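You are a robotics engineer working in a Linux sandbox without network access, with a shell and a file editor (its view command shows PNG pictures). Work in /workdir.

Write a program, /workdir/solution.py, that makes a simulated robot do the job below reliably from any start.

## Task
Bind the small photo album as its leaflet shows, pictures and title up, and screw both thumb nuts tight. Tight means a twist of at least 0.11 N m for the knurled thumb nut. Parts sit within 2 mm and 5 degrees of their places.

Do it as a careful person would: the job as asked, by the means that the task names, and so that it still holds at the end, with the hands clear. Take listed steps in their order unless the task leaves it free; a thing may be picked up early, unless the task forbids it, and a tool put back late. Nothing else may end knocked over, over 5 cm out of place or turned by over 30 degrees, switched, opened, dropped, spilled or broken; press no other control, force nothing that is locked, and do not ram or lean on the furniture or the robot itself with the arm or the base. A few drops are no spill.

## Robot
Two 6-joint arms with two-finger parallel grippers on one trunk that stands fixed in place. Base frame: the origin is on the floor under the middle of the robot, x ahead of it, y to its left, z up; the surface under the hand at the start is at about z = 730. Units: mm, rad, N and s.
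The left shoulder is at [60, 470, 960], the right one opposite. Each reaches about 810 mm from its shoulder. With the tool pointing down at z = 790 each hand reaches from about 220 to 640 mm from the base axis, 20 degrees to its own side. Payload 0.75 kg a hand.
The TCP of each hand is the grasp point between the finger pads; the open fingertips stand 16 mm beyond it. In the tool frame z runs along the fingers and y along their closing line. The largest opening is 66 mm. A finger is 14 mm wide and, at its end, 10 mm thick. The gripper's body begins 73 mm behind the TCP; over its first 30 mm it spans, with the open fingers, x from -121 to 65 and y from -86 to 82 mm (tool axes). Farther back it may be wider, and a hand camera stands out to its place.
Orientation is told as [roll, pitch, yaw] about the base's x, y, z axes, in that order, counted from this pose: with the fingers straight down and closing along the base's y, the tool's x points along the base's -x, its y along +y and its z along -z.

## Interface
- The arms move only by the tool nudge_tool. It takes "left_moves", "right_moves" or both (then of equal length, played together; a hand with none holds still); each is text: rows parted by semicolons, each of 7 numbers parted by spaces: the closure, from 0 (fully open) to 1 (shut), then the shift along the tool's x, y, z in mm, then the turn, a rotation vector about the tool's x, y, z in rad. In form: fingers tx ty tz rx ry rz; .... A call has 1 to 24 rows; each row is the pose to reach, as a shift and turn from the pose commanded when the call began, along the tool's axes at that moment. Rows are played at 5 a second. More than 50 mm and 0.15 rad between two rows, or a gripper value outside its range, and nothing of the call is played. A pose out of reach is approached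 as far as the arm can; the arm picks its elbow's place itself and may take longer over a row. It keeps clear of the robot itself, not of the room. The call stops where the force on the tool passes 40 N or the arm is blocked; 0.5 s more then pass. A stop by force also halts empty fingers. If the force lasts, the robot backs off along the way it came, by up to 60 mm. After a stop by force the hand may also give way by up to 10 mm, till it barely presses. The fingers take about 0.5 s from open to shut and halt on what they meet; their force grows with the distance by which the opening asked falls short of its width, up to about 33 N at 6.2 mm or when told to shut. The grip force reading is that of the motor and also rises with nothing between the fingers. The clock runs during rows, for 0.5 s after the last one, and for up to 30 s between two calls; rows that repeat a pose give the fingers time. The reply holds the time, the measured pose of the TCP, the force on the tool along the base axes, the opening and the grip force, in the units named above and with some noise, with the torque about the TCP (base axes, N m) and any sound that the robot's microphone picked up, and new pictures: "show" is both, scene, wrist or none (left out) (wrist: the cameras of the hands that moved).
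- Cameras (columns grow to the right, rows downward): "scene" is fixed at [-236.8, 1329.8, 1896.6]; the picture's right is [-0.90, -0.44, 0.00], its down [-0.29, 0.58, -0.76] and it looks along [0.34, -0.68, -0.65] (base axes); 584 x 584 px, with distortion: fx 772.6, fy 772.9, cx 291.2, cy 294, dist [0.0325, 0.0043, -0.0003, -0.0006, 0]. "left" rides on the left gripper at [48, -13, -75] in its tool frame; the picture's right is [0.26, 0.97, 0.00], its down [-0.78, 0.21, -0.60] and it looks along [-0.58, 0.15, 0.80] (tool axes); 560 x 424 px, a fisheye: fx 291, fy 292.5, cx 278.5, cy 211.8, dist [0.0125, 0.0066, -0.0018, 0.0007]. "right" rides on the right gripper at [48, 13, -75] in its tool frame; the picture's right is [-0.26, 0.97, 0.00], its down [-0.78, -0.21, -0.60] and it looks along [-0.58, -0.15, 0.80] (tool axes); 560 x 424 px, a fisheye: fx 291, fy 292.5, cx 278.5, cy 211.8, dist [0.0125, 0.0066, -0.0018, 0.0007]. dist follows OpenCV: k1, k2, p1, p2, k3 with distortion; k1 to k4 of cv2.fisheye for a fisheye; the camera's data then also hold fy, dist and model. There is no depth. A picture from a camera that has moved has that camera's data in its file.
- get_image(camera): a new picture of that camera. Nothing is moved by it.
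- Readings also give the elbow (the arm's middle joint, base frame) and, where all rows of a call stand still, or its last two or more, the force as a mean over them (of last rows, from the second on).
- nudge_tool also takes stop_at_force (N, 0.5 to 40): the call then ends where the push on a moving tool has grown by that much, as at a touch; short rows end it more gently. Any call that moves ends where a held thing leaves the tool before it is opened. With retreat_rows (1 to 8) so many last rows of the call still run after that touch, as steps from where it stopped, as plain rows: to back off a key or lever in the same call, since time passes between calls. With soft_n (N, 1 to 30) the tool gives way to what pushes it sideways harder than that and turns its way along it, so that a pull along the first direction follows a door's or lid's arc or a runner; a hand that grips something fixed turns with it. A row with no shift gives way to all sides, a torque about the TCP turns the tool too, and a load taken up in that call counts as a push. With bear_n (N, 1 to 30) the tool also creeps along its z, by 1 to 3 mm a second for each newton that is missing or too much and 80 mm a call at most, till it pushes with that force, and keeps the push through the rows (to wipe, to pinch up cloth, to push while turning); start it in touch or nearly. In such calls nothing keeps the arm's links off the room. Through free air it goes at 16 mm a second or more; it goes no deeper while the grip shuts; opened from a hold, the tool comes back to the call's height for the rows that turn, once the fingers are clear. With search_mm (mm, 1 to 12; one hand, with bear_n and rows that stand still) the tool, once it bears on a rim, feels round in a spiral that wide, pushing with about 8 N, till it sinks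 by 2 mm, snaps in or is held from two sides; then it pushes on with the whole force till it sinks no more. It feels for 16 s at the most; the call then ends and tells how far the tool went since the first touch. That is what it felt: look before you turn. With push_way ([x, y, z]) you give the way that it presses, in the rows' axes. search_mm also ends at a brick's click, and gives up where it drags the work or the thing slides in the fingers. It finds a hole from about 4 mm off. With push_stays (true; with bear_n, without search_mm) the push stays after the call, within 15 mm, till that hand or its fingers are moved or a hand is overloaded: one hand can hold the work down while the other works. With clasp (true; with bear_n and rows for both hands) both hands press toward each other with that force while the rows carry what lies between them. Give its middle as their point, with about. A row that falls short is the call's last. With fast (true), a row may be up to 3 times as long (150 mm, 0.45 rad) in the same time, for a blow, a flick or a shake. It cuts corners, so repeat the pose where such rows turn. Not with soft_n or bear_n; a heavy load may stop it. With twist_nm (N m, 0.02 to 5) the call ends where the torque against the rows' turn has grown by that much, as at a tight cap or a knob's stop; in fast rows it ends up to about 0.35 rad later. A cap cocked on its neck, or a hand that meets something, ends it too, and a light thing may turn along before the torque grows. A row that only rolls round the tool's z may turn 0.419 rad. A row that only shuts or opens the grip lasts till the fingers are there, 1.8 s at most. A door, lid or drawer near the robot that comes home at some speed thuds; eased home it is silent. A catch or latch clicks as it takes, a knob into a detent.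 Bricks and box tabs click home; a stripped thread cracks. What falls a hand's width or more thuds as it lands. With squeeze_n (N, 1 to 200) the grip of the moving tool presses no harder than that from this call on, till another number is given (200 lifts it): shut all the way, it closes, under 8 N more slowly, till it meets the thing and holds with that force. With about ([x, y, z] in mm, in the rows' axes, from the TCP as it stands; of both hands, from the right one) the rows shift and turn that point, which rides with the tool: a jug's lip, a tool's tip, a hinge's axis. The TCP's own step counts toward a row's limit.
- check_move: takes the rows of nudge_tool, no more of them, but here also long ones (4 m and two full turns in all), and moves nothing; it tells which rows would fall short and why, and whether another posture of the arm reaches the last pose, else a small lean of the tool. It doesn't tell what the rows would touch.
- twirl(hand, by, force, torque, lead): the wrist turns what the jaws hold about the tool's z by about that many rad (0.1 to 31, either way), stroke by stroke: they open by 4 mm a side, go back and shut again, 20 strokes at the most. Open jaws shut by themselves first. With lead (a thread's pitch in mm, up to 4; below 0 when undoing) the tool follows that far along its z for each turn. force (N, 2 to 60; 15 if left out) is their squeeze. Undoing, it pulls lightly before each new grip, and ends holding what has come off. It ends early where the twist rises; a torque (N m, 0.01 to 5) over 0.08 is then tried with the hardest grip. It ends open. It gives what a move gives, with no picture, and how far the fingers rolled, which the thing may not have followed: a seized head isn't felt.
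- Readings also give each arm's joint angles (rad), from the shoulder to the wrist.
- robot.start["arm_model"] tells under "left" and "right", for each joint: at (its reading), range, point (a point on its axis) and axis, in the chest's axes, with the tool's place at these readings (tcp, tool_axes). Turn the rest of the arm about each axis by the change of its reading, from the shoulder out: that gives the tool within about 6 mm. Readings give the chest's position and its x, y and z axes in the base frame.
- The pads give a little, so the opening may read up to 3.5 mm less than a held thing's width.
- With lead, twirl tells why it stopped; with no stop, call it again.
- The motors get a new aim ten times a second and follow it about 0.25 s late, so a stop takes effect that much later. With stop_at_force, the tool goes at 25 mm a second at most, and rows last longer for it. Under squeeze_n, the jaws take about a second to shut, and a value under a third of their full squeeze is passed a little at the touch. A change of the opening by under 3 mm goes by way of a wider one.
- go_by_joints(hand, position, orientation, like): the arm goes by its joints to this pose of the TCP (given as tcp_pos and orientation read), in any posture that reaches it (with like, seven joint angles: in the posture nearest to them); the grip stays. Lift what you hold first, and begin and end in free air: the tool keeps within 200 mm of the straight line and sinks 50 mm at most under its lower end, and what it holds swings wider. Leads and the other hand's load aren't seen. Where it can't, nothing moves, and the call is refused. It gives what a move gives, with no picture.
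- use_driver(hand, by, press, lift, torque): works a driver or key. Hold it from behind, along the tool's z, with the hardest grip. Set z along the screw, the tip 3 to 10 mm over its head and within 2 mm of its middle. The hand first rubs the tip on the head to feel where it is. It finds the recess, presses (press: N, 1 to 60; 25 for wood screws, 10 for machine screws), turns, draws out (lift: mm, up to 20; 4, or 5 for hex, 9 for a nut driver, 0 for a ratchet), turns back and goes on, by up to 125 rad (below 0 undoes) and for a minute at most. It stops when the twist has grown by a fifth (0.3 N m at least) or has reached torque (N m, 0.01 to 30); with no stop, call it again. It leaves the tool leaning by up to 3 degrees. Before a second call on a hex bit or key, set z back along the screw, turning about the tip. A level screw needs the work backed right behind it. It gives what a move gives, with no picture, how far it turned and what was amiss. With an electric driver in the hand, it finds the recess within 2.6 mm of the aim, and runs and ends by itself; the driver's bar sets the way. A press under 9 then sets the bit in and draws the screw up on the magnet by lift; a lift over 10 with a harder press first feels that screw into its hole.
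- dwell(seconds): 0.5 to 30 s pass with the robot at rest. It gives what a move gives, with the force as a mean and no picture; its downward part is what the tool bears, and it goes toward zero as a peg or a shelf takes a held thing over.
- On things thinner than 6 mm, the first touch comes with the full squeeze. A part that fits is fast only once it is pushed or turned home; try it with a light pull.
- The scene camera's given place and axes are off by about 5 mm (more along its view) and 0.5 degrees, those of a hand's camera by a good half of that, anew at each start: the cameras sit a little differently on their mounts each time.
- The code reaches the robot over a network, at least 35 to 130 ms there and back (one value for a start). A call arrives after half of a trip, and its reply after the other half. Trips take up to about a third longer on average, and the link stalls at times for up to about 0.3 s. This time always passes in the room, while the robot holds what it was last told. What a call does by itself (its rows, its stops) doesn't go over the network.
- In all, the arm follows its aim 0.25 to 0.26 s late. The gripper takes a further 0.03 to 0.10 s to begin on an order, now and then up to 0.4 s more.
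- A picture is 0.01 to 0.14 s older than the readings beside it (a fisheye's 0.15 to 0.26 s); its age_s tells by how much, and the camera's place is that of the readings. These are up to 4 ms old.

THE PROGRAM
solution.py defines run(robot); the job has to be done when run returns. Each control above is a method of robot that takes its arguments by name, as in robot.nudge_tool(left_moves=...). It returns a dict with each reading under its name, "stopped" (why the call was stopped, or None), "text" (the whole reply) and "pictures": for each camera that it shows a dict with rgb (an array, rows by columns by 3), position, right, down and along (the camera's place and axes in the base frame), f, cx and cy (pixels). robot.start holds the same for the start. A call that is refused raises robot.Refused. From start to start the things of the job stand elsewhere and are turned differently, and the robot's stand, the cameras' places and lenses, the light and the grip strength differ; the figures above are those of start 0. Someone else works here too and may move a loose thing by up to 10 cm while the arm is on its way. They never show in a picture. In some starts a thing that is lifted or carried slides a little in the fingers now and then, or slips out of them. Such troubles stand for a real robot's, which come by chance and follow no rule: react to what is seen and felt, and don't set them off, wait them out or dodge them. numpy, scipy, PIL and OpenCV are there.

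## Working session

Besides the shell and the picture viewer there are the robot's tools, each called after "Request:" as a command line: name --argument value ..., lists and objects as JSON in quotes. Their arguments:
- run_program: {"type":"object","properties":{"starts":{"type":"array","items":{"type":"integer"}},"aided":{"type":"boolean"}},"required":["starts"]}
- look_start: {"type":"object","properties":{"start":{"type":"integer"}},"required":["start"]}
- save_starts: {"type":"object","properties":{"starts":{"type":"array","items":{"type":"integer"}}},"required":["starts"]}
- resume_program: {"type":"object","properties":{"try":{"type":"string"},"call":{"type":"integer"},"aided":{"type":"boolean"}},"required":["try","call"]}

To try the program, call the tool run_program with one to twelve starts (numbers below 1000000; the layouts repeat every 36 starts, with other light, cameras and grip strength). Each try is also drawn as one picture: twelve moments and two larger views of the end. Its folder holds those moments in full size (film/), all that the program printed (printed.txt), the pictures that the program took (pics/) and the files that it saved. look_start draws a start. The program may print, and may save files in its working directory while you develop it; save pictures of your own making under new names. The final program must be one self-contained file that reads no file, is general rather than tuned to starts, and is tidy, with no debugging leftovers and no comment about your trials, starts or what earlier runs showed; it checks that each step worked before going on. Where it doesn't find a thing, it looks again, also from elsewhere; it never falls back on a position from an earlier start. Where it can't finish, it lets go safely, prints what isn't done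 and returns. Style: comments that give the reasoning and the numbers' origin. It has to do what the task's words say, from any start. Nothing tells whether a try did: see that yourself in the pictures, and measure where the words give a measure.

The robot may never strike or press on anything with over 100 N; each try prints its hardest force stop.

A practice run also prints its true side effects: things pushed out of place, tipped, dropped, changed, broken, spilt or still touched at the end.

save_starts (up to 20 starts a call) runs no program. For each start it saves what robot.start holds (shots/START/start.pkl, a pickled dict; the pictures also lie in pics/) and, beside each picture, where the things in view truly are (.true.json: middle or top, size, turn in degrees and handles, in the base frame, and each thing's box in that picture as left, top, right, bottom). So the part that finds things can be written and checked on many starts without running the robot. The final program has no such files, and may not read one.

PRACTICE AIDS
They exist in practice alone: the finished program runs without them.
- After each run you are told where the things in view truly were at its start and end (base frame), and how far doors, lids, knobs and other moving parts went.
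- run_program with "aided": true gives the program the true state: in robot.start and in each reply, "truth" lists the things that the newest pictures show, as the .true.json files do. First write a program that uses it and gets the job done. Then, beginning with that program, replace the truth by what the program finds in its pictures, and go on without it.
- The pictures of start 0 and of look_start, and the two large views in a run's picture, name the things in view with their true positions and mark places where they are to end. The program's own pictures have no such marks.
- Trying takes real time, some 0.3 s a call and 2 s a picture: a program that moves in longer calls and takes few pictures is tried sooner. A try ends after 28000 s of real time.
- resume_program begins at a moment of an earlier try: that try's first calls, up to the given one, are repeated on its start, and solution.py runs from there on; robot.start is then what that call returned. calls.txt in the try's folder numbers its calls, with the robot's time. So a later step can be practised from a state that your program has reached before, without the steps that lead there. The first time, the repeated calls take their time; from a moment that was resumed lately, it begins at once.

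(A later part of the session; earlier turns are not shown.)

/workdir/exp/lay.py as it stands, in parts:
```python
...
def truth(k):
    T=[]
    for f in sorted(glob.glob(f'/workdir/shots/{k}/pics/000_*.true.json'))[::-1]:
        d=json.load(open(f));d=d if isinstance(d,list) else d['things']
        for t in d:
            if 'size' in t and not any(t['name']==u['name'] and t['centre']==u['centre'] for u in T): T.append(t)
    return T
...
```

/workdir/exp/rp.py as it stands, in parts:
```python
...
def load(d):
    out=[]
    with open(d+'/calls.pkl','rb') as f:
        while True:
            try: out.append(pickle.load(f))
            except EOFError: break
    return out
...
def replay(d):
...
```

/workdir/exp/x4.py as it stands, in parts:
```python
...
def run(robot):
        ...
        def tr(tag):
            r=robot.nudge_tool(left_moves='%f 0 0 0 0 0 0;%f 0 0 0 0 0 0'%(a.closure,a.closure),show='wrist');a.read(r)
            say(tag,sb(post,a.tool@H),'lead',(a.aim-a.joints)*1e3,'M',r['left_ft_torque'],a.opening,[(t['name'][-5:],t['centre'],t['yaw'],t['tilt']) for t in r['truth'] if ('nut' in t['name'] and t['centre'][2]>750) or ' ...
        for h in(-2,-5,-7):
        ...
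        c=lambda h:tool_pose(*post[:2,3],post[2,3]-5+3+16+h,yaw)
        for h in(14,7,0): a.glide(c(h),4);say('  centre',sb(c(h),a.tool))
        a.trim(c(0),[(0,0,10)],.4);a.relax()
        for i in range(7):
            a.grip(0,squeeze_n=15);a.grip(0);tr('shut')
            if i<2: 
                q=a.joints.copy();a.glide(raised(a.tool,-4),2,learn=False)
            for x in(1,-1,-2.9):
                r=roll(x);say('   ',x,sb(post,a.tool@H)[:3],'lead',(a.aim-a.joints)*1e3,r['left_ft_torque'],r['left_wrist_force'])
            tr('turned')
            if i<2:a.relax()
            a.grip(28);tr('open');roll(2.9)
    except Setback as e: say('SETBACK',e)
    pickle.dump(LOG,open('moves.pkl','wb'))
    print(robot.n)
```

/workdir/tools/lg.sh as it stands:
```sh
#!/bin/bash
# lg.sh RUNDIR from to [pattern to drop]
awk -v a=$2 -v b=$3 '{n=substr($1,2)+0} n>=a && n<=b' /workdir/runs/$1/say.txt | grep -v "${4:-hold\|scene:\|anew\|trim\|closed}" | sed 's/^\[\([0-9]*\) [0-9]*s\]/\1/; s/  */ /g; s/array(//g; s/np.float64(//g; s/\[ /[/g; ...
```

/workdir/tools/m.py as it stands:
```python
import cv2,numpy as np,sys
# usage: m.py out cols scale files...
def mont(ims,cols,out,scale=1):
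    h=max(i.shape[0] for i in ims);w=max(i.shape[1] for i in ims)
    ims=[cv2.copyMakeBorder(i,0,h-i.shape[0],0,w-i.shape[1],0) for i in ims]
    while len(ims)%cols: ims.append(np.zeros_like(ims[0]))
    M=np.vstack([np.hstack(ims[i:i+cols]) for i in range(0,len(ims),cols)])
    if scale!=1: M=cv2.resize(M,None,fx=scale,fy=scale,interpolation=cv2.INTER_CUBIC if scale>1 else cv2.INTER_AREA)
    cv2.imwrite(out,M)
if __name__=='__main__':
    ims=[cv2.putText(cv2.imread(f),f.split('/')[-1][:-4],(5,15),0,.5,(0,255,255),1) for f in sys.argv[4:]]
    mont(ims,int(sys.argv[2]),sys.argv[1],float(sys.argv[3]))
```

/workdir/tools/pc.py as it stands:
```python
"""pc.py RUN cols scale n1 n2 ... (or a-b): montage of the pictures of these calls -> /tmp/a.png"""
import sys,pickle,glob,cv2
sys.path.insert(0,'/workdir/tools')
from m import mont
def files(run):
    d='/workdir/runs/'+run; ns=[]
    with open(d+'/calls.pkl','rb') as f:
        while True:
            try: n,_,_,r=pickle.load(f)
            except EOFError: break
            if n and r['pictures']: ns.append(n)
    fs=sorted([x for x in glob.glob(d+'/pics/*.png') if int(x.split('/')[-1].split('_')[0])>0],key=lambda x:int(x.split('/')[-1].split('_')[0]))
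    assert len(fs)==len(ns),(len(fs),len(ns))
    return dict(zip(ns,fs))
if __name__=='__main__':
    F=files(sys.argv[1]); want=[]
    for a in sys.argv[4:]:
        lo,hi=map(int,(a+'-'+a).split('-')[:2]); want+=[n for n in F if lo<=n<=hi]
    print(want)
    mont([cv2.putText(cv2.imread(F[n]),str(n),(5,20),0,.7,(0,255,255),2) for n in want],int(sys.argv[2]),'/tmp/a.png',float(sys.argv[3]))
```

View /tmp/a.png

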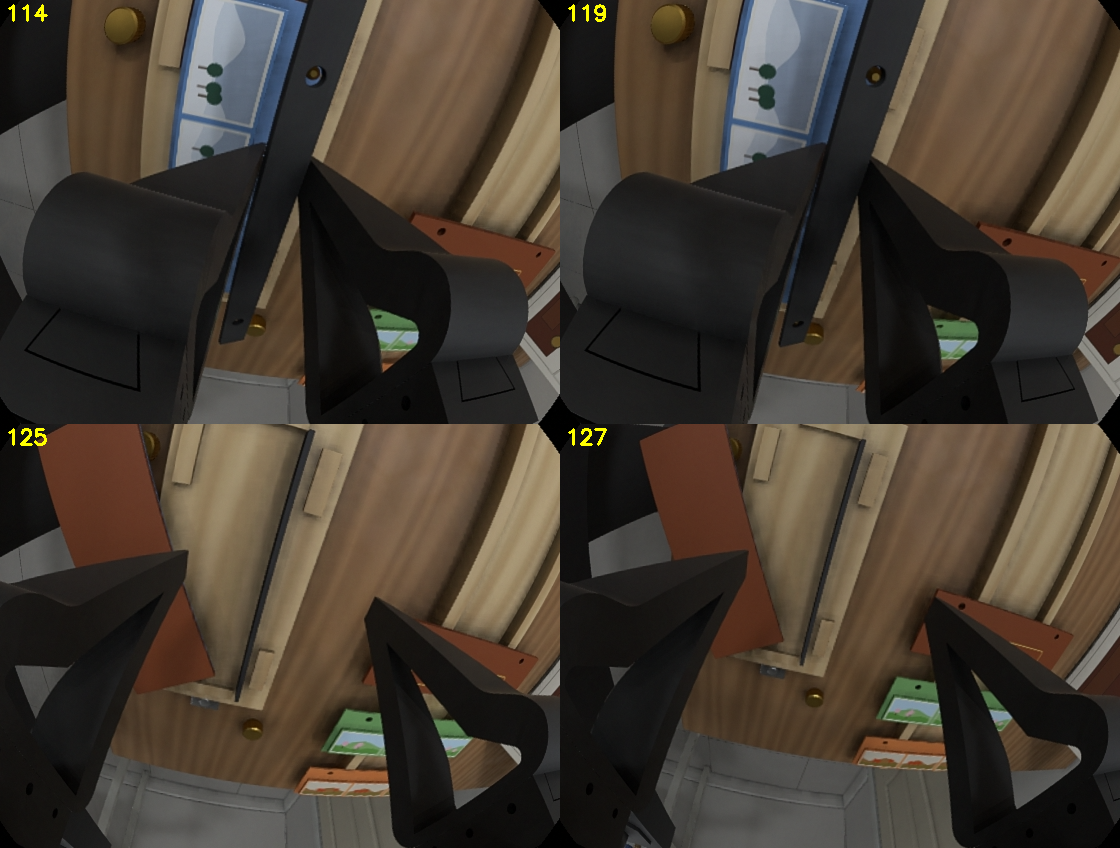

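```bash
cd /workdir && python - <<'EOF'
import sys; sys.path.insert(0,'tools')
from pc import *
F=files('020_start6')
ims=[]
for n in (111,114,119):
    im=cv2.imread(F[n]); g=(255*(im/255.)**.6).astype('uint8')
    ims.append(cv2.resize(g[230:370,190:310],None,fx=3.5,fy=3.5,interpolation=cv2.INTER_CUBIC))
for n in (111,114,119):
    im=cv2.imread(F[n]); g=(255*(im/255.)**.6).astype('uint8')
    ims.append(cv2.resize(g[0:140,250:370],None,fx=3.5,fy=3.5,interpolation=cv2.INTER_CUBIC))
mont(ims,3,'/tmp/a.png')
EOF
```

```text
(no output)
```

View /tmp/a.png

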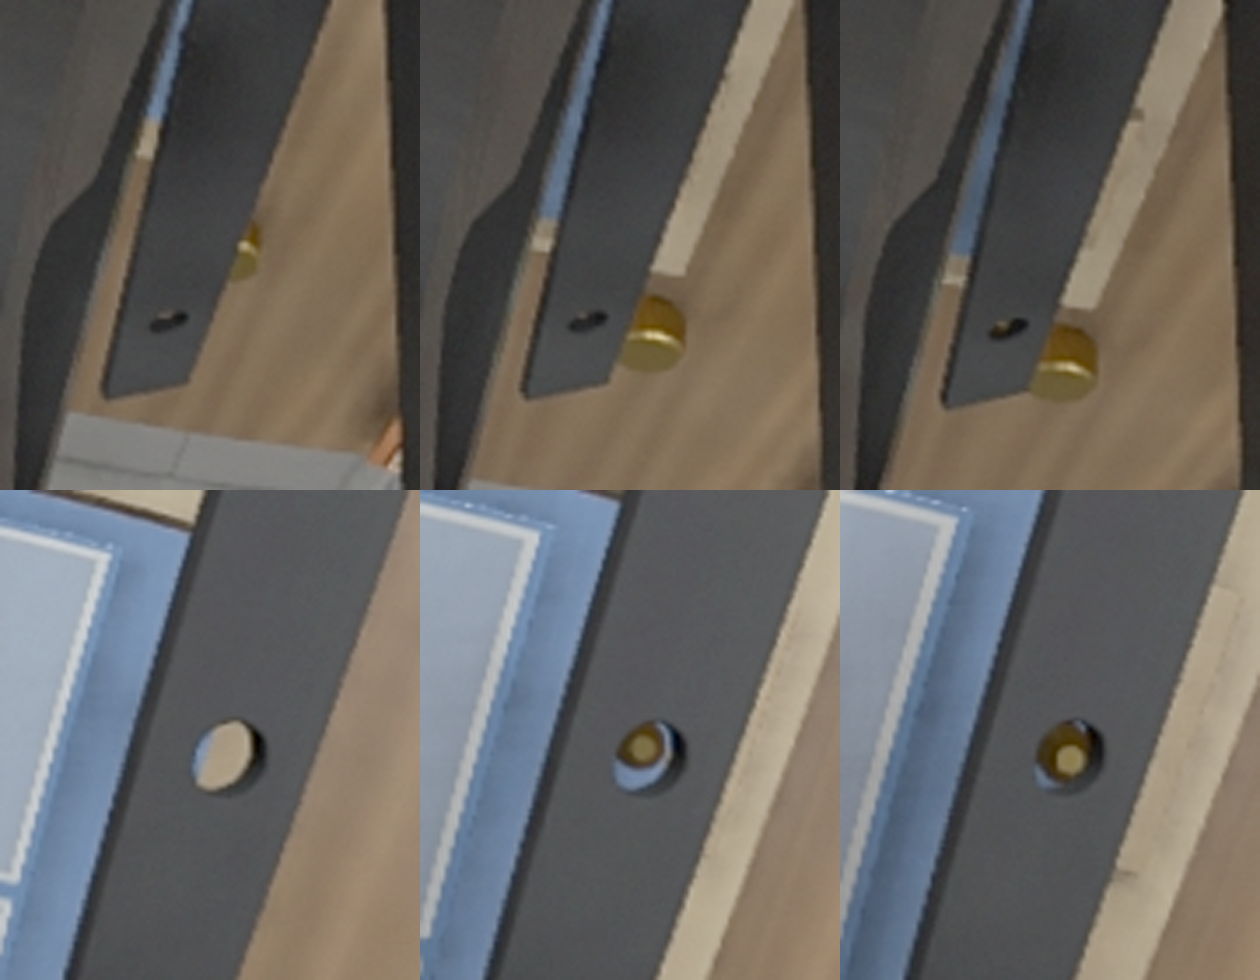

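```bash
cd /workdir && cat > tools/replay_prog.py <<'EOF'
"""replay_prog.py RUN a b [split]: writes a solution.py that repeats calls a..b of a run with pictures (resume at call a-1)"""
import sys,pickle
run,a,b=sys.argv[1],int(sys.argv[2]),int(sys.argv[3]); L=[]
with open(f'/workdir/runs/{run}/calls.pkl','rb') as f:
    while True:
        try: n,name,args,r=pickle.load(f)
        except EOFError: break
        if a<=n<=b: L.append((name,args))
open('/workdir/solution.py','w').write(f'''L={L!r}
def run(robot):
    for name,args in L:
        if name=='nudge_tool': args['show']='both'
        r=getattr(robot,name)(**args)
        print(r['stopped'],r['left_tcp_pos'],r['right_tcp_pos'])
''')
EOF
python tools/replay_prog.py 020_start6 120 124
```

```text
(no output)
```

Request:
resume_program --try "020_start6" --call 119

```text
start 6: the program ran to its end; ended at 253 s after 5 calls; force stops 0; side effects: none; picture: runs/021_start6/film.png
truly, at the start (base frame, mm): blue album page middle [469.0, 52.0, 747.0], turned 179.0 degrees; album spacer middle [274.0, 178.0, 739.0], turned 97.0 degrees; orange album page middle [532.0, -200.0, 748.0], turned 2.0 degrees; album spacer middle [421.0, 325.0, 747.0], turned 114.0 degrees; yellow album page middle [363.0, 323.0, 751.0], turned 63.0 degrees; album spacer middle [318.0, 369.0, 747.0], turned -63.0 degrees; green album page middle [529.0, -111.0, 748.0], turned 2.0 degrees; album spacer middle [588.0, 208.0, 740.0], turned -101.0 degrees; album front cover middle [527.0, -22.0, 748.0], turned 2.0 degrees; knurled thumb nut middle [271.0, 61.0, 737.0], turned -149.0 degrees; knurled thumb nut middle [381.0, -139.0, 737.0], turned -104.0 degrees; album back cover middle [335.0, 0.0, 762.0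], turned -90.0 degrees; spacer rest middle [388.0, 296.0, 738.0], turned 25.0 degrees; page rest middle [527.0, -22.0, 738.0], turned -88.0 degrees; pink mailer right inner wall middle [369.0, 418.0, 731.0], turned to -0.0 degrees (shut 90.0, open 0.0); pink mailer right wall top middle [369.0, 448.0, 731.0], turned to -0.0 degrees (shut 90.0, open 0.0)
truly, at the end (base frame, mm): blue album page middle [335.0, 0.0, 750.0], turned -89.0 degrees; album spacer middle [274.0, 178.0, 739.0], turned 97.0 degrees; orange album page middle [532.0, -200.0, 748.0], turned 2.0 degrees; album spacer middle [421.0, 325.0, 747.0], turned 114.0 degrees; yellow album page middle [363.0, 323.0, 751.0], turned 63.0 degrees; album spacer middle [318.0, 369.0, 747.0], turned -63.0 degrees; green album page middle [529.0, -111.0, 748.0], turned 2.0 degrees; album spacer middle [356.0, 1.0, 751.0], turned -90.0 degrees; album front cover middle [527.0, -22.0, 748.0], turned 2.0 degrees; knurled thumb nut middle [271.0, 61.0, 737.0], turned -149.0 degrees; knurled thumb nut middle [381.0, -139.0, 737.0], turned -104.0 degrees; album back cover middle [335.0, 0.0, 762.0], turned -90.0 degrees; page rest middle [527.0, -22.0, 738.0], turned -88.0 degrees; spacer rest middle [388.0, 296.0, 738.0], turned 25.0 degrees; pink mailer right inner wall middle [369.0, 418.0, 731.0], turned to -0.0 degrees (shut 90.0, open 0.0); album leaflet middle [782.0, 92.0, 863.0], turned -95.0 degrees
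truly, parts that move: pink mailer right inner wall turns from 90 (shut) to 0 (open) degrees: -0 at the start, -0 to -0 on the way, -0 at the end; pink mailer right wall top turns from 90 (shut) to 0 (open) degrees: -0 at the start, -0 to -0 on the way, -0 at the end; pink mailer right front ear turns from 90 (shut) to 0 (open) degrees: -0 at the start, -0 to -0 on the way, -0 at the end; pink mailer right outer wall turns from 90 (shut) to 0 (open) degrees: -0 at the start, -0 to -0 on the way, -0 at the end; pink mailer right back ear turns from 90 (shut) to 0 (open) degrees: 0 at the start, 0 to 0 on the way, 0 at the end; pink mailer right lid wing turns from 90 (shut) to 0 (open) degrees: 0 at the start, 0 to 0 on the way, 0 at the end
None [354.5, 20.6, 769.2] [330.8, -497.1, 985.6]
None [354.6, 21.0, 770.5] [330.8, -497.1, 985.6]
None [354.8, 20.9, 770.9] [330.8, -497.1, 985.6]
None [354.2, 20.7, 819.4] [330.8, -497.1, 985.6]
None [354.3, 20.0, 821.3] [330.8, -497.1, 985.6]
```

```bash
cd /workdir/exp && python - <<'EOF'
from rp import *
o=replay('../runs/020_start6')
for n in list(range(84,90))+list(range(117,128)):
    r=o[n]['rep']; print(n,r['time'],r['left_tcp_pos'],r['left_gripper_width'],r['left_gripper_force'],r['left_wrist_force'],r['left_ft_torque'],[k for k in r if not k.startswith(('left','right','chest'))][3:-1])
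EOF
cd ..; python tools/m.py /tmp/a.png 2 1 runs/020_start6/film/*{04,05}*.png 2>/dev/null; ls runs/020_start6/film runs/021_start6/pics
```

```text
84 188.5 [334.0, -19.2, 765.0] 56.7 31.5 [-6.5, 10.2, 2.8] [0.17, 0.08, 0.0] []
85 189.5 [334.2, -19.2, 765.0] 56.7 31.0 [1.1, -2.6, -0.8] [0.05, 0.07, 0.01] []
86 190.7 [334.2, -19.3, 765.1] 65.7 0.0 [0.9, -1.3, -0.2] [0.11, 0.1, 0.02] []
87 192.9 [334.2, -20.3, 816.1] 65.7 0.1 [-0.5, -0.4, -4.6] [-0.19, -0.05, 0.01] []
88 194.1 [334.6, -20.7, 816.8] 65.7 0.1 [0.2, -1.2, -4.5] [-0.21, -0.07, 0.03] []
89 195.1 [334.6, -20.7, 817.4] 65.7 0.0 [0.3, -1.7, -3.9] [-0.21, -0.05, 0.0] []
117 243.8 [354.1, 21.6, 796.7] 13.5 31.2 [-1.8, 3.3, 0.9] [0.16, 0.16, -0.01] []
118 245.4 [354.8, 20.9, 789.1] 13.4 30.9 [2.6, -3.6, 7.6] [0.3, 0.16, 0.01] []
119 246.3 [355.0, 20.9, 788.9] 13.4 30.7 [3.5, -3.9, 6.5] [0.27, 0.13, 0.04] []
120 248.2 [355.0, 21.2, 769.1] 2.0 31.3 [-5.7, 8.4, 2.6] [0.09, -0.01, -0.06] []
121 249.2 [354.8, 21.1, 768.9] 2.0 30.9 [0.9, -1.0, -0.5] [0.06, 0.11, 0.01] []
122 250.6 [354.8, 21.0, 769.1] 25.1 0.1 [0.5, 0.0, -0.3] [0.03, 0.1, 0.01] []
123 252.8 [354.4, 20.5, 819.4] 25.1 0.1 [-2.2, 1.5, -5.6] [-0.17, -0.19, 0.05] []
124 254.4 [355.2, 19.3, 822.5] 65.8 0.1 [5.7, -8.1, -2.8] [0.22, 0.09, 0.0] []
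125 255.4 [355.3, 19.3, 822.8] 65.8 0.0 [6.3, -7.5, -1.5] [0.22, 0.07, 0.0] []
126 256.8 [354.5, 20.0, 863.1] 65.8 0.2 [-0.8, 1.2, -4.1] [-0.13, -0.17, -0.01] []
127 257.8 [354.9, 19.8, 863.9] 65.8 0.0 [-0.9, 0.2, -5.2] [-0.13, -0.13, 0.01] []
runs/020_start6/film:
00_0s.png
01_40s.png
02_102s.png
03_158s.png
04_222s.png
05_312s.png
06_482s.png
07_664s.png
08_821s.png
09_961s.png
10_1182s.png
11_1356s.png

runs/021_start6/pics:
147_left.json
147_left.png
148_left.json
148_left.png
148_scene.json
148_scene.png
149_left.json
149_left.png
149_scene.json
149_scene.png
150_left.json
150_left.png
150_scene.json
150_scene.png
151_left.json
151_left.png
151_scene.json
151_scene.png
152_left.json
152_left.png
152_scene.json
152_scene.png
```

```bash
cd /workdir/exp && python - <<'EOF'
from lay import truth
for t in truth(6):
    if t['name']=='album spacer': print(t)
print([ (k,[round(min(t['tilt'],180-t['tilt'])) for t in truth(k) if t['name']=='album spacer']) for k in range(36)])
EOF
cd ..; for k in 020_start3 020_start6 020_start10 020_start11 019_start4; do grep -A4 "anew Grasp spacer" runs/$k/say.txt | grep "anew\|closed" | sed 's/  */ /g' | awk '/anew/{a=$0} /closed/{split(a,x,"[][]"); print $1, x[4], "closed", $4}' | cut -c1-70; echo; done;  python tools/pc.py 020_start6 2 1 96-111
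```

```text
{'name': 'album spacer', 'centre': [274.0, 178.0, 739.0], 'size': [170.0, 15.0, 3.0], 'yaw': 97.0, 'tilt': 5, 'foot_top_z': [730.0, 748.0], 'box': [382, 325, 406, 416]}
{'name': 'album spacer', 'centre': [421.0, 325.0, 747.0], 'size': [170.0, 15.0, 3.0], 'yaw': 114.0, 'tilt': 0, 'foot_top_z': [746.0, 749.0], 'box': [272, 365, 283, 462]}
{'name': 'album spacer', 'centre': [318.0, 369.0, 747.0], 'size': [170.0, 15.0, 3.0], 'yaw': -63.0, 'tilt': 0, 'foot_top_z': [746.0, 749.0], 'box': [323, 429, 348, 518]}
{'name': 'album spacer', 'centre': [588.0, 208.0, 740.0], 'size': [170.0, 15.0, 3.0], 'yaw': -101.0, 'tilt': 18, 'foot_top_z': [730.0, 750.0], 'box': [180, 294, 245, 365]}
[(0, [0, 3, 0, 0]), (1, [8, 0, 0, 7]), (2, [0, 9, 0, 10]), (3, [0, 6, 0, 0]), (4, [2, 0, 0, 0]), (5, [9, 9, 0, 0]), (6, [5, 0, 0, 18]), (7, [0, 0, 0, 9]), (8, [0, 9, 0, 0]), (9, [0, 0, 0, 0]), (10, [0, 0, 0, 15]), (11, [0, 0, 0, 0]), (12, [6, 6, 0, 0]), (13, [0, 0, 0, 0]), (14, [6, 0, 0, 0]), (15, [0, 0, 0, 0]), (16, [0, 0, 0, 10]), (17, [0, 0, 0, 6]), (18, [0, 0, 0, 0]), (19, [0, 16, 7, 0]), (20, [0, 0, 0, 7]), (21, [0, 0, 11, 0]), (22, [0, 0, 0, 0]), (23, [0, 0, 8, 10]), (24, [8, 0, 5, 0]), (25, [0, 0, 0, 0]), (26, [0, 9, 0, 0]), (27, [2, 0, 0, 0]), (28, [9, 16, 60, 4]), (29, [0, 0, 2, 0]), (30, [0, 0, 0, 0]), (31, [0, 0, 0, 0]), (32, [0, 0, 0, 2]), (33, [0, 5, 0, 0]), (34, [0, 0, 0, 0]), (35, [0, 10, 0, 4])]
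[106 446.5 344. 729.9 -0.5 3. 92.2 closed 13.9
[193 339.6 378.4 741.2 -9.6 -11.4 71.8 closed 13.8
[261 372.8 284.2 744.5 0.3 -0.8 90.7 closed 13.6
[375 280.4 324.2 745.7 -0.4 -1.7 70.7 closed 14.0

[105 585.9 207.6 737.4 1.5 30.6 78.5 closed 13.5
[147 271.1 177.4 735.7 -5.9 2.1 97.4 closed 13.6

[171 367.5 296.3 744.6 1.9 -12.9 99.4 closed 13.9
[249 474. 94.7 743. 4.1 -10.1 55.4 closed 13.9
[374 322.1 289.5 744.6 1.7 -12. 99.5 closed 13.9
[401 519.9 139.9 742.6 -1.5 0.4 -15.1 closed 13.8
[427 522.7 137.6 742.9 0.1 0.2 -14.8 closed 13.9
[662 279.3 281.6 744. 0.4 0.1 99.4 closed 13.9
[688 523.1 103.4 743. 3.2 -1.2 -29.9 closed 14.1

[119 356.9 320. 745.8 -0.2 -0.1 83.3 closed 13.9
[193 312.8 324.5 746.2 -0.5 -1.9 83.  closed 14.1
[298 460.1 402.2 729.8 1.3 1.1 42.4 closed 14.0
[382 269.5 330. 746.1 -0.5 -1. 83.3 closed 14.1

[122 442.7 348.1 733.1 0.9 -1.7 91.9 closed 13.6
[217 291.3 309.3 743.9 -9.2 -2.3 84.5 closed 13.9
[293 408.5 256.9 747.1 -0.4 3. 90.7 closed 13.9
[331 519.5 160.7 745.3 0.3 -0.9 149.8 closed 13.9
[432 253.2 313.9 739.4 -8.7 -17. 76.5 closed 13.8

[97, 99, 107, 111]
```

View /tmp/a.png

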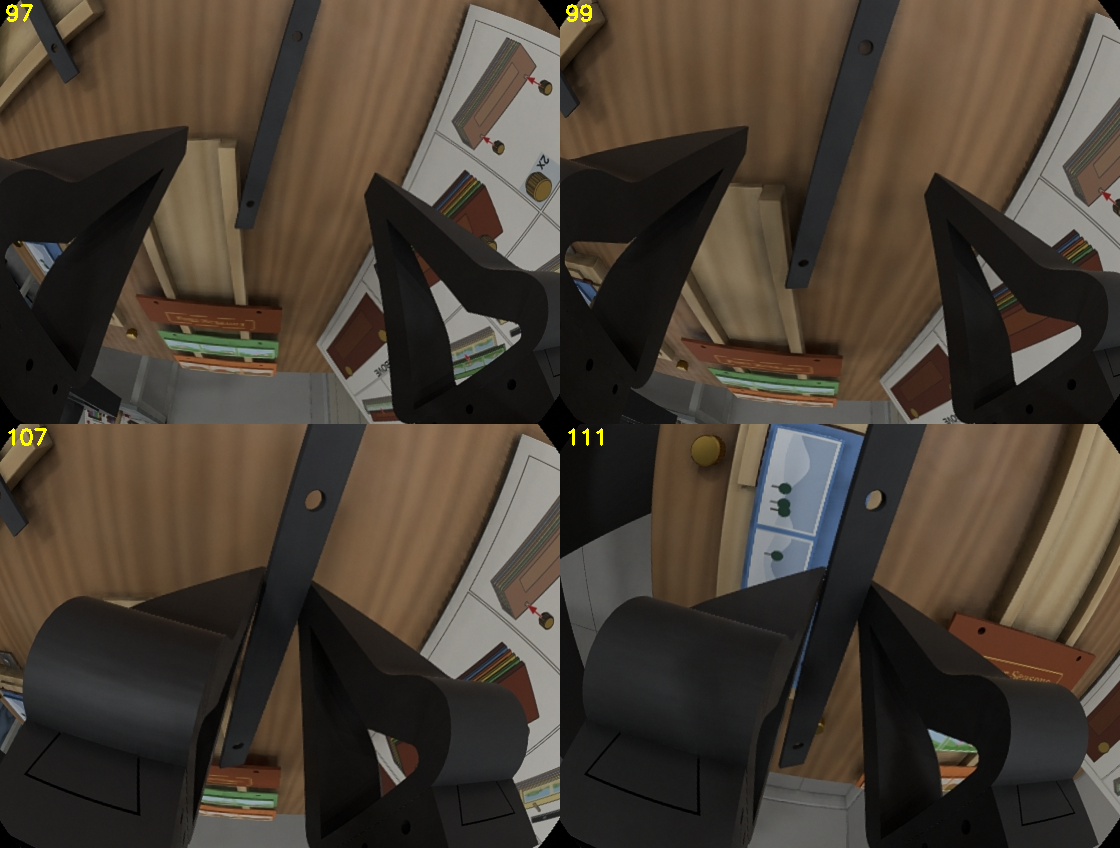

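```bash
cd /workdir && W=140 tools/lg.sh 020_start10 60 950 "hold\|scene:\|anew\|trim\|closed\|down \[\| low \| over \|DONE" | sed 's/PLAN Grasp/G/; s/ cost//'
```

```text
62 calibrated 68 misfit [1.91 3.03 7.76] [334.2 -1.9 743.4 -0. -0. -90.]
64 G blue page left 5.6 at [441.3 385.9 737. -0.1 16.9 -88.7] n493 off 25 tilt -20 lift 4.5 
81 ! nudge_tool stopped in row 6 (left hand): the held thing left the tool
81 SETBACK the left hand was stopped in row 6 (left hand): the held thing left the tool
91 G blue page left 2.8 at [456.2 384.6 730.7 0.7 5. -93.3] n402 off 15 tilt -5 lift 4.9 direct
117 G blue page left 0.0 at [484. 308. 740.2 0. 0. 90.] n318 off 25 tilt -0 lift 0.0 direct
147 in [-0.5 0. -10.1 0.3 0. -0.4] ([0.52, 0.51]), [22.04, 22.03]))
155 PLACED blue page ([0. , 1.1, -1.7, -0. , -0.1, 0.2]), 284, 0.76))
155 G spacer left 0.4 at [367. 295.8 745.9 2.2 -13. 99.3] n324 off 15 tilt 10 lift 0.0 direct
188 in [0.7 0.6 -8.4 -0.1 0.2 -0.] ([0.93, 0.91]), [21.85, 21.4]))
196 PLACED spacer ([-1.1, 0. , 0.3, 0.8, 0.8, 0.1]), 148, 0.76))
196 G orange page left 0.5 at [457.6 70.7 741.5 0.2 -14.5 108.2] n252 off 5 tilt -1 lift 2.2 direct
225 in [1. 0. -8.6 0.6 -0.1 0.3] ([0.9 , 0.92]), [18.57, 18.73]))
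233 PLACED orange page ([-1.1, 0.3, -2.5, -0.5, 0.6, -0.3]), 265, 0.78))
233 G spacer left 0.4 at [476.7 95.1 744.2 4.4 -9. 52.2] n110 off 25 tilt -4 lift 0.7 direct
265 in [-0. 0.1 -8.8 0.1 0.2 0.1] ([0.07, 0.2]), [16.44, 15.95]))
273 PLACED spacer ([0.4, 0.3, -0.9, -0.5, -0. , -0.2]), 158, 0.71))
273 G yellow page left 1.8 at [297.7 244.5 748.1 -0.1 -0.1 -106.] n113 off 5 tilt -10 lift 3.5 direct
301 G yellow page left 0.5 at [509.5 118.5 746. 0. 0. 165.] n290 off 5 tilt -0 lift 0.0 direct
327 G yellow page left 0.4 at [509.5 123.5 747. 0. 0. 165.] n260 off 5 tilt -0 lift 0.0 direct
354 in [-0.4 -0.2 -9.3 0. -0.3 0.1] ([0.51, 0.46]), [12.39, 12.99]))
362 PLACED yellow page ([0.8, 0.5, -1.6, 0.6, -0. , 0.3]), 270, 0.81))
362 G spacer left 0.6 at [321.8 290.8 746.2 1.9 -12.1 99.5] n80 off 15 tilt 10 lift 0.0 direct
387 G spacer left 0.1 at [521.5 139.5 746. 0. 0. -15.] n157 off 15 tilt 5 lift 0.0 direct
413 G spacer left 0.1 at [521.5 139.5 746. 0. 0. -15.] n149 off 15 tilt 5 lift 0.0 direct
441 in [-0.8 -0.3 -10.3 -0.5 -0.1 -0.1] ([0.84, 0.88]), [9.65, 9.77]))
449 PLACED spacer ([-1.1, 0.4, -1.5, 1.9, -0.2, -0.]), 148, 0.74))
451 G green page right 4.7 at [508.3 -187.8 739.7 2.7 18. 81.8] n332 off 55 tilt 0 lift 2.5 
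476 G green page right 0.2 at [521.5 -156.5 746. 0. 0. 0.] n232 off 15 tilt -0 lift 0.0 direct
503 G green page right 0.0 at [521.5 -193.5 746. 0. 0. 180.] n292 off 15 tilt -0 lift 0.0 direct
532 in [0.4 1.7 -1.4 0.7 -0.1 -0.] ([1.77, 1.76]), [15.68, 15.95]))
543 G green page right 0.0 at [521.5 -161.5 746. 0. 0. 180.] n300 off 15 tilt -0 lift 0.0 direct
567 G green page right 0.0 at [521.5 -169.5 746. 0. 0. 180.] n294 off 15 tilt -0 lift 0.0 direct
600 in [0.5 -0.8 -9.4 -0.2 0.1 0.1] ([0.99, 0.83]), [7.67, 7.38]))
608 PLACED green page ([-1.3, 0.5, -1.8, 0.8, -0.2, -0.2]), 279, 0.81))
608 search for spacer
650 G spacer left 0.9 at [278.7 282. 743.7 -0.4 0. 99.7] n348 off 15 tilt 10 lift 0.0 direct
675 G spacer left 0.3 at [524.5 102.5 746. 0. 0. -30.] n155 off 15 tilt 5 lift 0.0 direct
703 in [1.4 1.2 -7.8 0. -1.3 0.2] ([1.75, 2.01]), [5.83, 8.62]))
710 PLACED spacer ([0.3, 0.6, -0.4, -0.1, 0.4, 0.6]), 126, 0.75))
710 G front cover left 0.1 at [569. 237.5 738.7 -8.2 1.9 -92.9] n222 off 25 tilt 8 lift 0.0 direct
733 G front cover left 0.1 at [536.5 166.5 746. 0. 0. 0.] n225 off 25 tilt -0 lift 0.0 direct
757 G front cover left 0.1 at [536.5 166.5 746. 0. 0. 0.] n283 off 25 tilt -0 lift 0.0 direct
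786 G front cover left 0.1 at [536.5 166.5 746. 0. 0. 0.] n263 off 25 tilt -0 lift 0.0 direct
812 G front cover left 0.0 at [524.5 166.5 746. 0. 0. 0.] n267 off 15 tilt -0 lift 0.0 direct
837 G front cover left 0.0 at [524.5 166.5 746. 0. 0. 0.] n253 off 15 tilt -0 lift 0.0 direct
861 G front cover left 0.0 at [524.5 166.5 746. 0. 0. 0.] n253 off 15 tilt -0 lift 0.0 direct
886 G front cover left 0.0 at [524.5 166.5 746. 0. 0. 0.] n249 off 15 tilt -0 lift 0.0 direct
911 G front cover left 0.0 at [524.5 166.5 746. 0. 0. 0.] n246 off 15 tilt -0 lift 0.0 direct
943 in [0.1 0. -7.8 -1.1 -0.6 -0.1] ([0.18, 0.15]), [3.14, 4.39]))
950 PLACED front cover ([0.2, -0. , -2.1, -0.9, -0.5, -0.1]), 249, 0.69))
```

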